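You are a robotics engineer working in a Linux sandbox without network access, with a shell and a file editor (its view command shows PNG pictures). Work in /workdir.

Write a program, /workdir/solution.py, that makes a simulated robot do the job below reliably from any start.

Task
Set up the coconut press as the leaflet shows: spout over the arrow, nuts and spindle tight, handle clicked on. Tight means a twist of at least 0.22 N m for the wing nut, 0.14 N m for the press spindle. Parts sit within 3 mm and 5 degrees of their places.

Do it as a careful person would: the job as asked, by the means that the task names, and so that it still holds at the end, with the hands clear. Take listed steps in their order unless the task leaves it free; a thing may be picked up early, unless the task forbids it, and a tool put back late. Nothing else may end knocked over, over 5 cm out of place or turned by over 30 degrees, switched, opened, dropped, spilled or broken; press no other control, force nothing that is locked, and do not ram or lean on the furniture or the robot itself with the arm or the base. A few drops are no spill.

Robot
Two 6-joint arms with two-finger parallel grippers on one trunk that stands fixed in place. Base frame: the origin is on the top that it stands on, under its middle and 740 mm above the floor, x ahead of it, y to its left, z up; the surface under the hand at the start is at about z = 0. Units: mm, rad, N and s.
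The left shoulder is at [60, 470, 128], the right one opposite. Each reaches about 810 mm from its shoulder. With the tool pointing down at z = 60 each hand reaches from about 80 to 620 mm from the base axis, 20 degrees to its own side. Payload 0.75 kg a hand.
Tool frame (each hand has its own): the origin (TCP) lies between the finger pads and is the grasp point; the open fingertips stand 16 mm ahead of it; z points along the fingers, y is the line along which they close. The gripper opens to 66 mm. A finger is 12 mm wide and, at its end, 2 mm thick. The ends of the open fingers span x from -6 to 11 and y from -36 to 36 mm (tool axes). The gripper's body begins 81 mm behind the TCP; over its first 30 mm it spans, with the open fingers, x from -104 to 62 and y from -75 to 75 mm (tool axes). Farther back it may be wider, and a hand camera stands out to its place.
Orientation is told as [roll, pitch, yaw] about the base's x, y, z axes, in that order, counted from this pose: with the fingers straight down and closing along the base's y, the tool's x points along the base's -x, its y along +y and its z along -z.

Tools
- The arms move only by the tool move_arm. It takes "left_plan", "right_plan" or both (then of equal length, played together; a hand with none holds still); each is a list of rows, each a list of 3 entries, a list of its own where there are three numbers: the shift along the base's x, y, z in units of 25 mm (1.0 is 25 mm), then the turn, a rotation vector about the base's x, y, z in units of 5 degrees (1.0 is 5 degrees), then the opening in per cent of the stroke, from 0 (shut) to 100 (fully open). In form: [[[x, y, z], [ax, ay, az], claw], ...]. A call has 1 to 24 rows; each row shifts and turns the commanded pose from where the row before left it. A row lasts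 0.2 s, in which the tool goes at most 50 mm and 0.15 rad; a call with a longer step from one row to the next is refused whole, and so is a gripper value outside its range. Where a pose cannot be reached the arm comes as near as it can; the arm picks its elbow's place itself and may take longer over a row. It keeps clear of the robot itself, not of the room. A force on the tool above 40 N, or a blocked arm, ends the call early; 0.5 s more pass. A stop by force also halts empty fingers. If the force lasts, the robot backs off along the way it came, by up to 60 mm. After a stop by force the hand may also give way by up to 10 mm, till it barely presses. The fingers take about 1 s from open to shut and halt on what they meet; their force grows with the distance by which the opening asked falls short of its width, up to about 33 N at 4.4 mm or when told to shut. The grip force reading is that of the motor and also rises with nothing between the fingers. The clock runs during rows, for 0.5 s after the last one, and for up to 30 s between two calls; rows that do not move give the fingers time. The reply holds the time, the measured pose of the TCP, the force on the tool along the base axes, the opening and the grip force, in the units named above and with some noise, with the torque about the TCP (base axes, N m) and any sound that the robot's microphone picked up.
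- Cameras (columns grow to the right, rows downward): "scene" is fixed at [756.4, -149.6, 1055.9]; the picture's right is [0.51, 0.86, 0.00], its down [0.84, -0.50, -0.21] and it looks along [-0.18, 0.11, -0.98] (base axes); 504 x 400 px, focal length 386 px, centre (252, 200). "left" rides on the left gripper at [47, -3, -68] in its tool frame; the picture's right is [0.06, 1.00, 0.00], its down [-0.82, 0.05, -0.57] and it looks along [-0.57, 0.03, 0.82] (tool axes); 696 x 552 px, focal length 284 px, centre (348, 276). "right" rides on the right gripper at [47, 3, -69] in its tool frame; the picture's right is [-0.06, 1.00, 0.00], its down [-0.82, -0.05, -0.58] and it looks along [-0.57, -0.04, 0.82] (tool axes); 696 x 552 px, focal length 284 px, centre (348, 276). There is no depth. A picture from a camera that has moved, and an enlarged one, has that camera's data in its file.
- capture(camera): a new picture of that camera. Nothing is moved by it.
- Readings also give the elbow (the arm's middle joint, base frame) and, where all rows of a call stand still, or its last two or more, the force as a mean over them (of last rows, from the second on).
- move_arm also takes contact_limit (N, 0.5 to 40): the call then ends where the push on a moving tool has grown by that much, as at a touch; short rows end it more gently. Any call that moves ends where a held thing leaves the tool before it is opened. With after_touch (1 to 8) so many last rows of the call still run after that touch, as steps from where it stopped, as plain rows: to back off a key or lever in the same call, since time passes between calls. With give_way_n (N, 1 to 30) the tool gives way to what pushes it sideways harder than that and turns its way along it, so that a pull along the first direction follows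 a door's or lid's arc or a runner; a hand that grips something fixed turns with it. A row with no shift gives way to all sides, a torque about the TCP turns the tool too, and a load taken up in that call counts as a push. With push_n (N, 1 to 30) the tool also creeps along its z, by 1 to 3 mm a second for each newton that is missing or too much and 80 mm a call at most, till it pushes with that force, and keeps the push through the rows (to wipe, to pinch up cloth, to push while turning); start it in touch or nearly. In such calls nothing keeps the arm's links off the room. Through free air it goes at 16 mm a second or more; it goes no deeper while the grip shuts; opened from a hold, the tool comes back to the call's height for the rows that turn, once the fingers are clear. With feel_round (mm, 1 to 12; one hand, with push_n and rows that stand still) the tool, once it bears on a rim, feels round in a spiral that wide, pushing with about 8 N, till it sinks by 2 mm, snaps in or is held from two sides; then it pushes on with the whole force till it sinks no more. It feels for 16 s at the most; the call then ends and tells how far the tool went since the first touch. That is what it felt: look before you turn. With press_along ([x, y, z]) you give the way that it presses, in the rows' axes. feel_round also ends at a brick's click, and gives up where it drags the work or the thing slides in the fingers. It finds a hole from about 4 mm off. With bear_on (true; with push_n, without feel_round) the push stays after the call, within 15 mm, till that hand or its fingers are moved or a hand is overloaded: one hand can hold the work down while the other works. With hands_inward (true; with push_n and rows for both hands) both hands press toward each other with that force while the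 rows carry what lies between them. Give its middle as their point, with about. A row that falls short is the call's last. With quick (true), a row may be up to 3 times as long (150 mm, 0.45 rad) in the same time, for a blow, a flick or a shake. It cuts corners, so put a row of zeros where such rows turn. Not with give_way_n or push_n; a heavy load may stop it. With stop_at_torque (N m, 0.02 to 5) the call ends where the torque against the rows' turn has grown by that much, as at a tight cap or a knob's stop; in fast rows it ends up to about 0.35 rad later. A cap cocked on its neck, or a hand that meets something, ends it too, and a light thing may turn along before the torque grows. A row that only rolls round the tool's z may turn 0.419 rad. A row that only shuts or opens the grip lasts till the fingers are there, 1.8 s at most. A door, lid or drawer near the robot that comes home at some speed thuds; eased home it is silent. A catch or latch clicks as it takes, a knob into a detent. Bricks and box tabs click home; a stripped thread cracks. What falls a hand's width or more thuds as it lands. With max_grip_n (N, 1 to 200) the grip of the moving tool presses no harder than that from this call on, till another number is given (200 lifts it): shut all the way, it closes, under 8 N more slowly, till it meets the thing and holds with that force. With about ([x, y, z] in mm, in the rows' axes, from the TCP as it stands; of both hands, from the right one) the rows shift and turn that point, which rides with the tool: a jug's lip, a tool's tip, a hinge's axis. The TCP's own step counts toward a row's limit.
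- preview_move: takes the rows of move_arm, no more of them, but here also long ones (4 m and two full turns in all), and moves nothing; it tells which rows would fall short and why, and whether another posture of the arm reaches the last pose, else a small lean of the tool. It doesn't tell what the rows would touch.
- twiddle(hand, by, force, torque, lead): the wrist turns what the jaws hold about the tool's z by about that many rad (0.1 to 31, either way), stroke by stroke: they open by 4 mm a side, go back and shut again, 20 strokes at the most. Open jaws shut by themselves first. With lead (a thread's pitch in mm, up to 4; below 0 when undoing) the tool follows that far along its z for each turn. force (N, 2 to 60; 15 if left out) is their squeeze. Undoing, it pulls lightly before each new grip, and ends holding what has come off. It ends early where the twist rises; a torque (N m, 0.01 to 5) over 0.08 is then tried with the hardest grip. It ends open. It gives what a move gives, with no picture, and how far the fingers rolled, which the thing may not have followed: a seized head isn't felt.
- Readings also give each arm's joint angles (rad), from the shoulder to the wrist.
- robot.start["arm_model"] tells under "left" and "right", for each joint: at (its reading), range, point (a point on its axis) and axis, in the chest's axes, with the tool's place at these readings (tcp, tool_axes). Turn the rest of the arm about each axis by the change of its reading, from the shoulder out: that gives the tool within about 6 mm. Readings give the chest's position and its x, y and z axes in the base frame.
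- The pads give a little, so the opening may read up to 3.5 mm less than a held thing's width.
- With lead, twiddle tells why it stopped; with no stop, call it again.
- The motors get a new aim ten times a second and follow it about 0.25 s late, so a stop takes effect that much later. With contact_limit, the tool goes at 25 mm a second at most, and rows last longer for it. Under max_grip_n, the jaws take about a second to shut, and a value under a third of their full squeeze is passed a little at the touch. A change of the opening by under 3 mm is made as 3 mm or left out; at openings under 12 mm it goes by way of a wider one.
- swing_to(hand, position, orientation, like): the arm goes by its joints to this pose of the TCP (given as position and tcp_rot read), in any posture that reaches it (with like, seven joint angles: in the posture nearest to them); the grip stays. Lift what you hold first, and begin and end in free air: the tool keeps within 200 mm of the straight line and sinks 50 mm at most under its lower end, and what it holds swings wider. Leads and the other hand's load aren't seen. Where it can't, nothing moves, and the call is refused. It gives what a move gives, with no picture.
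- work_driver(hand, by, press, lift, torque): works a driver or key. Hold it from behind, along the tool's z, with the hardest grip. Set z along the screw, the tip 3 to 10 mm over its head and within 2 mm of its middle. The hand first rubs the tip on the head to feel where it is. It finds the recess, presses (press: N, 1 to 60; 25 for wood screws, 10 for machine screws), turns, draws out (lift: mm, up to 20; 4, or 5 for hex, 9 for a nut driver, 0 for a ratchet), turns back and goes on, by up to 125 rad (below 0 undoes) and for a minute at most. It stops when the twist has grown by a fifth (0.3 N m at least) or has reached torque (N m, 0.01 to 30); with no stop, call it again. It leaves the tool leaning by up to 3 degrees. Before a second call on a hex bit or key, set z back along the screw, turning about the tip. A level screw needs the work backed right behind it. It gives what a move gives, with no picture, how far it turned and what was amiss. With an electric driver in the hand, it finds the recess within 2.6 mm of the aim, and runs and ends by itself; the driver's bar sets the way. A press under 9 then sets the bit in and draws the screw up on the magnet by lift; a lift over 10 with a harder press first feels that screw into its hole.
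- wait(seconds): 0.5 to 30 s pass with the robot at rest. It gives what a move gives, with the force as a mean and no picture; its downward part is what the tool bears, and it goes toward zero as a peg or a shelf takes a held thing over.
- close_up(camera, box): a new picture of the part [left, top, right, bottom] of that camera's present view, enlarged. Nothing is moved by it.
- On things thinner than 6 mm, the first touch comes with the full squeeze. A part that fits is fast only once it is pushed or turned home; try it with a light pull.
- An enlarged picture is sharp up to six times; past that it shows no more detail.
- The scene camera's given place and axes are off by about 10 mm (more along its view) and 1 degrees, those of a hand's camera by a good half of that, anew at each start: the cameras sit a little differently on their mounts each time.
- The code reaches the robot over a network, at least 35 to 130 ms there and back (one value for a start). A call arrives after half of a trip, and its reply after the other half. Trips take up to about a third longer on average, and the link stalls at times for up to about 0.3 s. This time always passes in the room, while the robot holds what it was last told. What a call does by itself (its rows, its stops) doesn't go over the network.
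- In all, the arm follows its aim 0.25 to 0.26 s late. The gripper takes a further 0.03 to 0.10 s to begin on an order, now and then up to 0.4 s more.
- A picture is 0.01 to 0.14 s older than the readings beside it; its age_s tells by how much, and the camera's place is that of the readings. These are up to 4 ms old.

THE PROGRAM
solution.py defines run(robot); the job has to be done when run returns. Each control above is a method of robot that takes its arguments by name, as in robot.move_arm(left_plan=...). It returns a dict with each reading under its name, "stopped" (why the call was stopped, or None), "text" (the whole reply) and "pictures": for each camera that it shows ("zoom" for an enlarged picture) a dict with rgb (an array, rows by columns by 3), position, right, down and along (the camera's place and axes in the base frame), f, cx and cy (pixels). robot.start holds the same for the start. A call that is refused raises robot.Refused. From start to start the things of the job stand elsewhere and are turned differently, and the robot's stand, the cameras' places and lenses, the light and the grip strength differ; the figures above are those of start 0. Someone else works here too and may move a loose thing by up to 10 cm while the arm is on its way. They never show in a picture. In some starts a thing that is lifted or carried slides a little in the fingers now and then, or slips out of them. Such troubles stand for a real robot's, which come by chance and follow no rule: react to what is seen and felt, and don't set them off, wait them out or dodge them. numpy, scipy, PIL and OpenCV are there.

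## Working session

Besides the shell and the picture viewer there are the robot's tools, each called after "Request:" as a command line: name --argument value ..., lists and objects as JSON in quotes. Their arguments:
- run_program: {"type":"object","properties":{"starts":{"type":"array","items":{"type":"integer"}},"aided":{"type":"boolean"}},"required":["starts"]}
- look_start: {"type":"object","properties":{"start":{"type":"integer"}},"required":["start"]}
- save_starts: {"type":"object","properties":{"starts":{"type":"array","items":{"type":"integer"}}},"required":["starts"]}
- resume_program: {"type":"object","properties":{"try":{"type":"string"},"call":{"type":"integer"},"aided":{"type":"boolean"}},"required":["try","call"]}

Start 0 reads:
time: 0.0
left_position: [360.4, 211.1, 219.2]
left_tcp_rot: [0.016, 0.017, -0.004]
left_ft_force: [-0.2, -1.2, 0.8]
left_torque: [0.01, 0.01, -0.01]
left_finger_gap: 65.9
left_finger_force: 0.0
left_joint angles: [0.71, 0.141, 0.0, 1.422, 0.0, 1.602, 0.707]
left_elbow: [137.0, 404.0, 416.9]
right_position: [323.1, -139.5, 219.2]
right_tcp_rot: [-0.018, 0.014, 0.009]
right_ft_force: [0.4, -0.7, -0.3]
right_torque: [0.0, 0.01, 0.01]
right_finger_gap: 65.9
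right_finger_force: 0.1
right_joint angles: [0.899, 0.234, 0.0, 1.295, 0.0, 1.637, 0.89]
right_elbow: [139.0, -370.1, 406.1]
chest position: [0.2, 0.1, 127.9]
chest axes: [[1.0, -0.0004, 0.0], [0.0004, 1.0, 0.0], [0.0, 0.0, 1.0]]
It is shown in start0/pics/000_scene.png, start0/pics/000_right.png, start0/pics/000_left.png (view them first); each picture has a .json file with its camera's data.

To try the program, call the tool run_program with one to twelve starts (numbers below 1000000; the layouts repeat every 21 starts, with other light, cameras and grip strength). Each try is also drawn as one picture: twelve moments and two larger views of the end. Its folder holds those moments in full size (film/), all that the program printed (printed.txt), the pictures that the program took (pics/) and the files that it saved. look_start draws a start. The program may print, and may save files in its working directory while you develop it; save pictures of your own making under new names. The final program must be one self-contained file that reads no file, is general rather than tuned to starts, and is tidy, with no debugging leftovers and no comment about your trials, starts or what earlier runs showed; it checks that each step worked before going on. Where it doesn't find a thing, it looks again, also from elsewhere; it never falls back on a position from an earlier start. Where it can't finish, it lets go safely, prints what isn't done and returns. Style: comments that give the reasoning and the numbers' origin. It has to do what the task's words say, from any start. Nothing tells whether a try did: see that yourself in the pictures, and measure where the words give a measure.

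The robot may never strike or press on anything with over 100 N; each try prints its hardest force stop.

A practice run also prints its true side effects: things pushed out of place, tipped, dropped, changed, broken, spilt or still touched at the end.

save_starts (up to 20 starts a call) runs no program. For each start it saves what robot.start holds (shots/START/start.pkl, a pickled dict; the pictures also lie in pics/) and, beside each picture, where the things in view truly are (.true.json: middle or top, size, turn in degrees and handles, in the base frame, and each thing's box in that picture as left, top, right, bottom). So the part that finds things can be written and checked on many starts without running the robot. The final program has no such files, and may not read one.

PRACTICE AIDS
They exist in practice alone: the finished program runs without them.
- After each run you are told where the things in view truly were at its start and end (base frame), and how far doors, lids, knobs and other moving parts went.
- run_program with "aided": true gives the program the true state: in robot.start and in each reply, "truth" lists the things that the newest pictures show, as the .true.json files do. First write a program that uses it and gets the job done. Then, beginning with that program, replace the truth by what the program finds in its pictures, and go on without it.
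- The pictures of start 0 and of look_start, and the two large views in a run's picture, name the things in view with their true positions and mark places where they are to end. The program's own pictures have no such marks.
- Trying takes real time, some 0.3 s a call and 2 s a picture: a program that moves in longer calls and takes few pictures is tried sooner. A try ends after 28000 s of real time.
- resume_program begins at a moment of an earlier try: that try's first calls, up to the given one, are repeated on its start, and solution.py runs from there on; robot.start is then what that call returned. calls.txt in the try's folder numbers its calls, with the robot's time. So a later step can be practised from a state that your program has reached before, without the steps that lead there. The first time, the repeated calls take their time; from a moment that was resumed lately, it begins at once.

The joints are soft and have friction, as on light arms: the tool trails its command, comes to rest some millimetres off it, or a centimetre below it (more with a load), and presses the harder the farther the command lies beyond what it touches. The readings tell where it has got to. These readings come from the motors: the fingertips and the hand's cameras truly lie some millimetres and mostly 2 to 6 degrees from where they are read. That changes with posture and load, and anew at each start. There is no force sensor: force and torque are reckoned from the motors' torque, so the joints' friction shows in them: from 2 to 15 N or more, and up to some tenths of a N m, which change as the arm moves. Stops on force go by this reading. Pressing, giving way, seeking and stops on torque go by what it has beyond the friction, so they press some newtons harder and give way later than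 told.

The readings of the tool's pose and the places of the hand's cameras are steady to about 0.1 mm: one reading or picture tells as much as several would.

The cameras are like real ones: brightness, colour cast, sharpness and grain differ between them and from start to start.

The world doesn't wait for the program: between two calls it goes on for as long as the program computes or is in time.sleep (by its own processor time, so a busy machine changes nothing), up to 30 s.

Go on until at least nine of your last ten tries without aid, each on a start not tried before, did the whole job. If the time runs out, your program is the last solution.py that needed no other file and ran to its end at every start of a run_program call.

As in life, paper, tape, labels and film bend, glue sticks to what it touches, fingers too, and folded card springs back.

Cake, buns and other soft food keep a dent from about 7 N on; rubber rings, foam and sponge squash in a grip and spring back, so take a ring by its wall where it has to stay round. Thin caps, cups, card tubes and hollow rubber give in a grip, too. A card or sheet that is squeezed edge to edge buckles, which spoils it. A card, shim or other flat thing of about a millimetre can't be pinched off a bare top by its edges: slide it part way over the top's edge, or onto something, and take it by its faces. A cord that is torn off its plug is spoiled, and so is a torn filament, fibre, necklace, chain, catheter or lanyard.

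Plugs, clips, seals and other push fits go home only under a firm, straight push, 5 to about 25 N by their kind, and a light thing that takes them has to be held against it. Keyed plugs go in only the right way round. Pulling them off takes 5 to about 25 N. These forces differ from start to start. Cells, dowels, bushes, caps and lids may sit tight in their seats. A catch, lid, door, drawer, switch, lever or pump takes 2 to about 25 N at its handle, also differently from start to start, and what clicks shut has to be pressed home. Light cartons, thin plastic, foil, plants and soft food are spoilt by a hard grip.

```bash
cd /workdir; ls -laR . | head -50; cat start0/pics/*.json; nproc; free -g
```

```text
.:
total 16
drwxr-xr-x  4 agent agent 4096 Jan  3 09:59 .
drwxr-xr-x 22 root  root  4096 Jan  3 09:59 ..
drwxr-xr-x  2 agent agent 4096 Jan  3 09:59 pics
drwxr-xr-x  3 agent agent 4096 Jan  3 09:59 start0

./pics:
total 8
drwxr-xr-x 2 agent agent 4096 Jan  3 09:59 .
drwxr-xr-x 4 agent agent 4096 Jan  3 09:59 ..

./start0:
total 12
drwxr-xr-x 3 agent agent 4096 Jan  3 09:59 .
drwxr-xr-x 4 agent agent 4096 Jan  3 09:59 ..
drwxr-xr-x 2 agent agent 4096 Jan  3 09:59 pics

./start0/pics:
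total 1432
drwxr-xr-x 2 agent agent   4096 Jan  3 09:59 .
drwxr-xr-x 3 agent agent   4096 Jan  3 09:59 ..
-rw-r--r-- 1 agent agent    192 Jan  1  1970 000_left.json
-rw-r--r-- 1 agent agent 486484 Jan  1  1970 000_left.png
-rw-r--r-- 1 agent agent    198 Jan  1  1970 000_right.json
-rw-r--r-- 1 agent agent 599258 Jan  1  1970 000_right.png
-rw-r--r-- 1 agent agent    194 Jan  1  1970 000_scene.json
-rw-r--r-- 1 agent agent 355349 Jan  1  1970 000_scene.png
{"position": [315.0, 206.6, 288.2], "right": [-0.055, 0.9983, 0.0181], "down": [0.8267, 0.0353, 0.5616], "along": [0.56, 0.0458, -0.8272], "f": 283.5, "cx": 348.0, "cy": 276.0, "age_s": 0.121}{"position": [277.6, -135.9, 289.0], "right": [0.0525, 0.9985, -0.0169], "down": [0.8246, -0.0338, 0.5647], "along": [0.5633, -0.0435, -0.8252], "f": 283.5, "cx": 348.0, "cy": 276.0, "age_s": 0.117}{"position": [756.4, -149.6, 1055.9], "right": [0.5087, 0.861, 0.0], "down": [0.8423, -0.4977, -0.2068], "along": [-0.178, 0.1052, -0.9784], "f": 385.5, "cx": 252.0, "cy": 200.0, "age_s": 0.118}2
               total        used        free      shared  buff/cache   available
Mem:               3           0           3           0           0           3
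Swap:              0           0           0
```

View /workdir/start0/pics/000_scene.png

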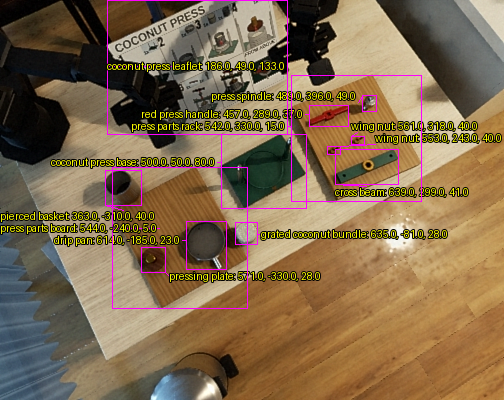

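View /workdir/start0/pics/000_right.png

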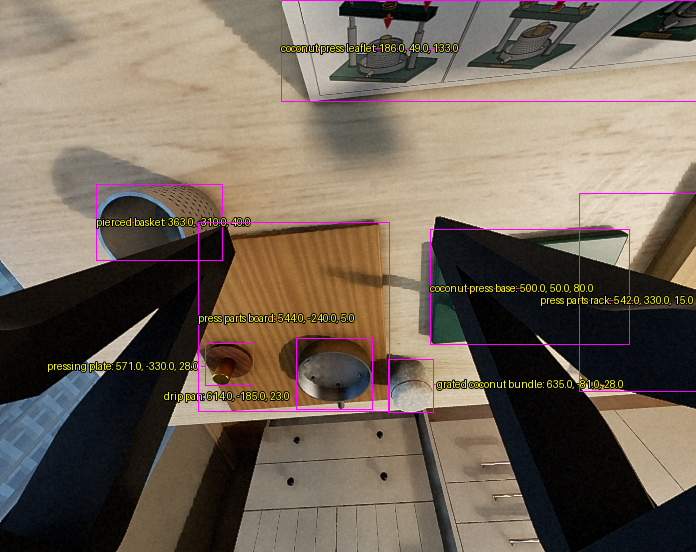

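View /workdir/start0/pics/000_left.png

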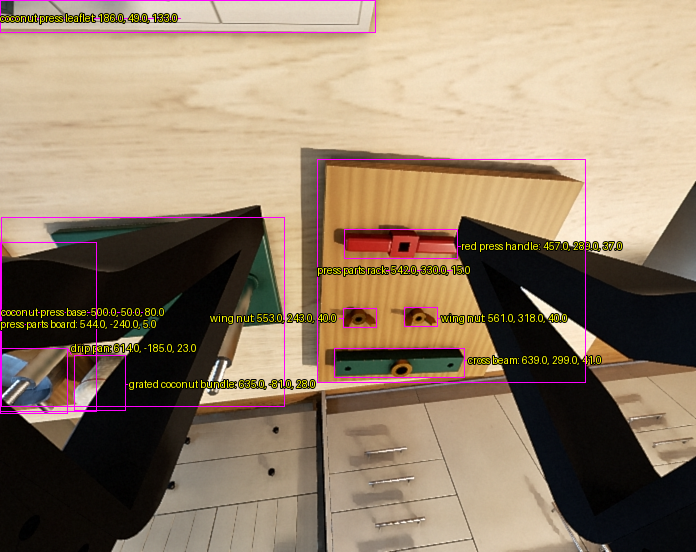

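Request:
save_starts --starts '[0,1,2,3,4,5,6,7,8,9,10,11,12,13,14,15,16,17,18,19]'

```text
shots/0: start.pkl, pics/000_scene.true.json, pics/000_right.true.json, pics/000_left.true.json
shots/1: start.pkl, pics/000_scene.true.json, pics/000_right.true.json, pics/000_left.true.json
shots/2: start.pkl, pics/000_scene.true.json, pics/000_right.true.json, pics/000_left.true.json
shots/3: start.pkl, pics/000_scene.true.json, pics/000_right.true.json, pics/000_left.true.json
shots/4: start.pkl, pics/000_scene.true.json, pics/000_right.true.json, pics/000_left.true.json
shots/5: start.pkl, pics/000_scene.true.json, pics/000_right.true.json, pics/000_left.true.json
shots/6: start.pkl, pics/000_scene.true.json, pics/000_right.true.json, pics/000_left.true.json
shots/7: start.pkl, pics/000_scene.true.json, pics/000_right.true.json, pics/000_left.true.json
shots/8: start.pkl, pics/000_scene.true.json, pics/000_right.true.json, pics/000_left.true.json
shots/9: start.pkl, pics/000_scene.true.json, pics/000_right.true.json, pics/000_left.true.json
shots/10: start.pkl, pics/000_scene.true.json, pics/000_right.true.json, pics/000_left.true.json
shots/11: start.pkl, pics/000_scene.true.json, pics/000_right.true.json, pics/000_left.true.json
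shots/12: start.pkl, pics/000_scene.true.json, pics/000_right.true.json, pics/000_left.true.json
shots/13: start.pkl, pics/000_scene.true.json, pics/000_right.true.json, pics/000_left.true.json
shots/14: start.pkl, pics/000_scene.true.json, pics/000_right.true.json, pics/000_left.true.json
shots/15: start.pkl, pics/000_scene.true.json, pics/000_right.true.json, pics/000_left.true.json
shots/16: start.pkl, pics/000_scene.true.json, pics/000_right.true.json, pics/000_left.true.json
shots/17: start.pkl, pics/000_scene.true.json, pics/000_right.true.json, pics/000_left.true.json
shots/18: start.pkl, pics/000_scene.true.json, pics/000_right.true.json, pics/000_left.true.json
shots/19: start.pkl, pics/000_scene.true.json, pics/000_right.true.json, pics/000_left.true.json
```

Request:
look_start --start 1

```text
time: 0.0
left_position: [370.2, 193.1, 218.6]
left_tcp_rot: [0.016, 0.017, -0.005]
left_ft_force: [0.7, 0.0, 1.1]
left_torque: [0.03, 0.03, -0.04]
left_finger_gap: 66.0
left_finger_force: 0.1
left_joint angles: [0.728, 0.209, 0.0, 1.33, 0.002, 1.627, 0.723]
left_elbow: [150.0, 390.0, 409.0]
right_position: [275.7, -80.7, 256.8]
right_tcp_rot: [-0.019, 0.013, 0.008]
right_ft_force: [0.0, 0.4, -0.6]
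right_torque: [-0.02, 0.01, -0.03]
right_finger_gap: 66.0
right_finger_force: 0.1
right_joint angles: [1.065, 0.344, 0.0, 1.005, 0.002, 1.817, 1.054]
right_elbow: [135.8, -333.0, 390.0]
chest position: [0.0, 0.0, 128.0]
chest axes: [[1.0, -0.0004, 0.0], [0.0004, 1.0, 0.0], [0.0, 0.0, 1.0]]
pictures: runs/002_start1/pics/000_scene.png, runs/002_start1/pics/000_right.png, runs/002_start1/pics/000_left.png
```

```bash
cd /workdir; cat shots/0/pics/000_scene.true.json; echo; python3 -c "
import pickle
s=pickle.load(open('shots/0/start.pkl','rb'))
for k,v in s.items():
    if k=='pictures':
        for c,p in v.items(): print(c,{a:(b if a!='rgb' else b.shape) for a,b in p.items()})
    else: print(k,repr(v))
"; python3 -V; python3 -c "import cv2,scipy,numpy;print(cv2.__version__,scipy.__version__,numpy.__version__)"; pip list 2>/dev/null
```

```text
{"time_s": 0.0, "things": [{"name": "coconut press base", "centre": [500.0, 50.0, 80.0], "size": [200.0, 140.0, 160.0], "yaw": 90.0, "tilt": 0, "foot_top_z": [0.0, 160.0], "box": [221, 134, 306, 208]}, {"name": "drip pan", "centre": [614.0, -185.0, 23.0], "size": [104.0, 133.0, 26.0], "yaw": 90.0, "tilt": 0, "foot_top_z": [10.0, 36.0], "box": [186, 221, 226, 269]}, {"name": "pierced basket", "centre": [363.0, -310.0, 40.0], "size": [72.0, 72.0, 70.0], "yaw": 53.0, "tilt": 9, "foot_top_z": [-2.0, 83.0], "box": [105, 170, 141, 205]}, {"name": "grated coconut bundle", "centre": [635.0, -81.0, 28.0], "size": [58.0, 58.0, 55.0], "yaw": 158.0, "tilt": 0, "foot_top_z": [0.0, 55.0], "box": [235, 222, 257, 244]}, {"name": "pressing plate", "centre": [571.0, -330.0, 28.0], "size": [64.0, 64.0, 36.0], "yaw": -142.0, "tilt": 0, "foot_top_z": [10.0, 46.0], "box": [141, 247, 165, 272]}, {"name": "cross beam", "centre": [639.0, 299.0, 41.0], "size":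 [176.0, 30.0, 24.0], "yaw": 84.0, "tilt": 0, "foot_top_z": [29.0, 53.0], "box": [335, 149, 398, 184]}, {"name": "wing nut", "centre": [553.0, 243.0, 40.0], "size": [38.0, 18.0, 22.0], "yaw": 84.0, "tilt": 0, "foot_top_z": [29.0, 51.0], "box": [327, 146, 340, 154]}, {"name": "wing nut", "centre": [561.0, 318.0, 40.0], "size": [38.0, 18.0, 22.0], "yaw": 84.0, "tilt": 0, "foot_top_z": [29.0, 51.0], "box": [351, 136, 364, 144]}, {"name": "press spindle", "centre": [489.0, 396.0, 49.0], "size": [32.0, 32.0, 88.0], "yaw": 84.0, "tilt": 0, "foot_top_z": [5.0, 93.0], "box": [362, 95, 376, 111]}, {"name": "red press handle", "centre": [457.0, 289.0, 37.0], "size": [120.0, 24.0, 16.0], "yaw": 84.0, "tilt": 0, "foot_top_z": [29.0, 45.0], "box": [309, 105, 348, 126]}, {"name": "coconut press leaflet", "centre": [186.0, 49.0, 133.0], "size": [420.0, 193.0, 265.0], "yaw": 89.0, "tilt": 0, "foot_top_z": [0.0, 265.0], "box": [107, 0, 287, 134]}, {"name": "press parts rack", "centre": [542.0, 330.0, 15.0], "size": [260.0, 300.0, 29.0], "yaw": 84.0, "tilt": 0, "foot_top_z": [0.0, 29.0], "box": [291, 75, 421, 201]}, {"name": "press parts board", "centre": [544.0, -240.0, 5.0], "size": [260.0, 300.0, 10.0], "yaw": 90.0, "tilt": 0, "foot_top_z": [0.0, 10.0], "box": [112, 167, 247, 308]}]}
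stopped None
text 'time: 0.0\nleft_position: [360.4, 211.1, 219.2]\nleft_tcp_rot: [0.016, 0.017, -0.004]\nleft_ft_force: [-0.2, -1.2, 0.8]\nleft_torque: [0.01, 0.01, -0.01]\nleft_finger_gap: 65.9\nleft_finger_force: 0.0\nleft_joint angles: [0.71, 0.141, 0.0, 1.422, 0.0, 1.602, 0.707]\nleft_elbow: [137.0, 404.0, 416.9]\nright_position: [323.1, -139.5, 219.2]\nright_tcp_rot: [-0.018, 0.014, 0.009]\nright_ft_force: [0.4, -0.7, -0.3]\nright_torque: [0.0, 0.01, 0.01]\nright_finger_gap: 65.9\nright_finger_force: 0.1\nright_joint angles: [0.899, 0.234, 0.0, 1.295, 0.0, 1.637, 0.89]\nright_elbow: [139.0, -370.1, 406.1]\nchest position: [0.2, 0.1, 127.9]\nchest axes: [[1.0, -0.0004, 0.0], [0.0004, 1.0, 0.0], [0.0, 0.0, 1.0]]'
time 0.0
left_position [360.4, 211.1, 219.2]
left_tcp_rot [0.016, 0.017, -0.004]
left_ft_force [-0.2, -1.2, 0.8]
left_torque [0.01, 0.01, -0.01]
left_finger_gap 65.9
left_finger_force 0.0
left_joint angles [0.71, 0.141, 0.0, 1.422, 0.0, 1.602, 0.707]
left_elbow [137.0, 404.0, 416.9]
right_position [323.1, -139.5, 219.2]
right_tcp_rot [-0.018, 0.014, 0.009]
right_ft_force [0.4, -0.7, -0.3]
right_torque [0.0, 0.01, 0.01]
right_finger_gap 65.9
right_finger_force 0.1
right_joint angles [0.899, 0.234, 0.0, 1.295, 0.0, 1.637, 0.89]
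right_elbow [139.0, -370.1, 406.1]
chest position [0.2, 0.1, 127.9]
chest axes [[1.0, -0.0004, 0.0], [0.0004, 1.0, 0.0], [0.0, 0.0, 1.0]]
scene {'position': array([ 756.4, -149.6, 1055.9]), 'right': array([0.5087, 0.861 , 0.    ]), 'down': array([ 0.8423, -0.4977, -0.2068]), 'along': array([-0.178 ,  0.1052, -0.9784]), 'f': 385.5, 'cx': 252.0, 'cy': 200.0, 'age_s': 0.118, 'rgb': (400, 504, 3)}
right {'position': array([ 277.6, -135.9,  289. ]), 'right': array([ 0.0525,  0.9985, -0.0169]), 'down': array([ 0.8246, -0.0338,  0.5647]), 'along': array([ 0.5633, -0.0435, -0.8252]), 'f': 283.5, 'cx': 348.0, 'cy': 276.0, 'age_s': 0.117, 'rgb': (552, 696, 3)}
left {'position': array([315. , 206.6, 288.2]), 'right': array([-0.055 ,  0.9983,  0.0181]), 'down': array([0.8267, 0.0353, 0.5616]), 'along': array([ 0.56  ,  0.0458, -0.8272]), 'f': 283.5, 'cx': 348.0, 'cy': 276.0, 'age_s': 0.121, 'rgb': (552, 696, 3)}
arm_model {'left': {'at': [0.71122, 0.14102, 0.0, 1.42279, 0.00052, 1.60169, 0.70633], 'range': [[-3.05433, 3.05433], [-1.81514, 1.22173], [0.0, 0.0], [0.03491, 3.10669], [-3.05433, 3.05433], [-1.8326, 2.19911], [-3.05433, 3.05433]], 'point': [[60.0, 470.0, -48.0], [60.0, 470.0, 0.0], [60.0, 470.0, 0.0], [136.6, 404.0, 288.7], [288.1, 273.5, 290.1], [363.9, 208.2, 290.8], [362.0, 209.8, 186.1]], 'axis': [[0.0, 0.0, -1.0], [0.6527, 0.7576, 0.0], [0.0, 0.0, 0.0], [0.6527, 0.7576, 0.0], [-0.7576, 0.6527, -0.0069], [0.6527, 0.7576, -0.0005], [0.0185, -0.0153, 0.9997]], 'slides': [False, False, False, False, False, False, False], 'tcp': [360.3, 211.3, 91.1], 'tool_axes': [[-0.9998, 0.0039, 0.0178], [0.0041, 0.9999, 0.0153], [-0.0177, 0.0153, -0.9997]]}, 'right': {'at': [0.89867, 0.23353, 0.0, 1.29451, 0.00017, 1.6366, 0.88959], 'range': [[-3.05433, 3.05433], [-1.81514, 1.22173],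 [0.0, 0.0], [0.03491, 3.10669], [-3.05433, 3.05433], [-1.8326, 2.19911], [-3.05433, 3.05433]], 'point': [[60.0, -470.0, -48.0], [60.0, -470.0, 0.0], [60.0, -470.0, 0.0], [139.3, -370.3, 278.1], [263.7, -214.0, 286.7], [325.9, -135.8, 290.9], [324.4, -137.7, 186.2]], 'axis': [[0.0, 0.0, 1.0], [-0.7826, 0.6226, 0.0], [0.0, 0.0, 0.0], [-0.7826, 0.6226, 0.0], [0.622, 0.7818, 0.0427], [-0.7826, 0.6226, 0.0002], [-0.0144, -0.0179, -0.9997]], 'slides': [False, False, False, False, False, False, False], 'tcp': [323.1, -139.4, 91.2], 'tool_axes': [[-0.9999, -0.0083, 0.0138], [-0.0085, 0.9998, -0.0178], [-0.0136, -0.0179, -0.9997]]}}
Python 3.13.15
4.12.0 1.16.1 2.3.5
```

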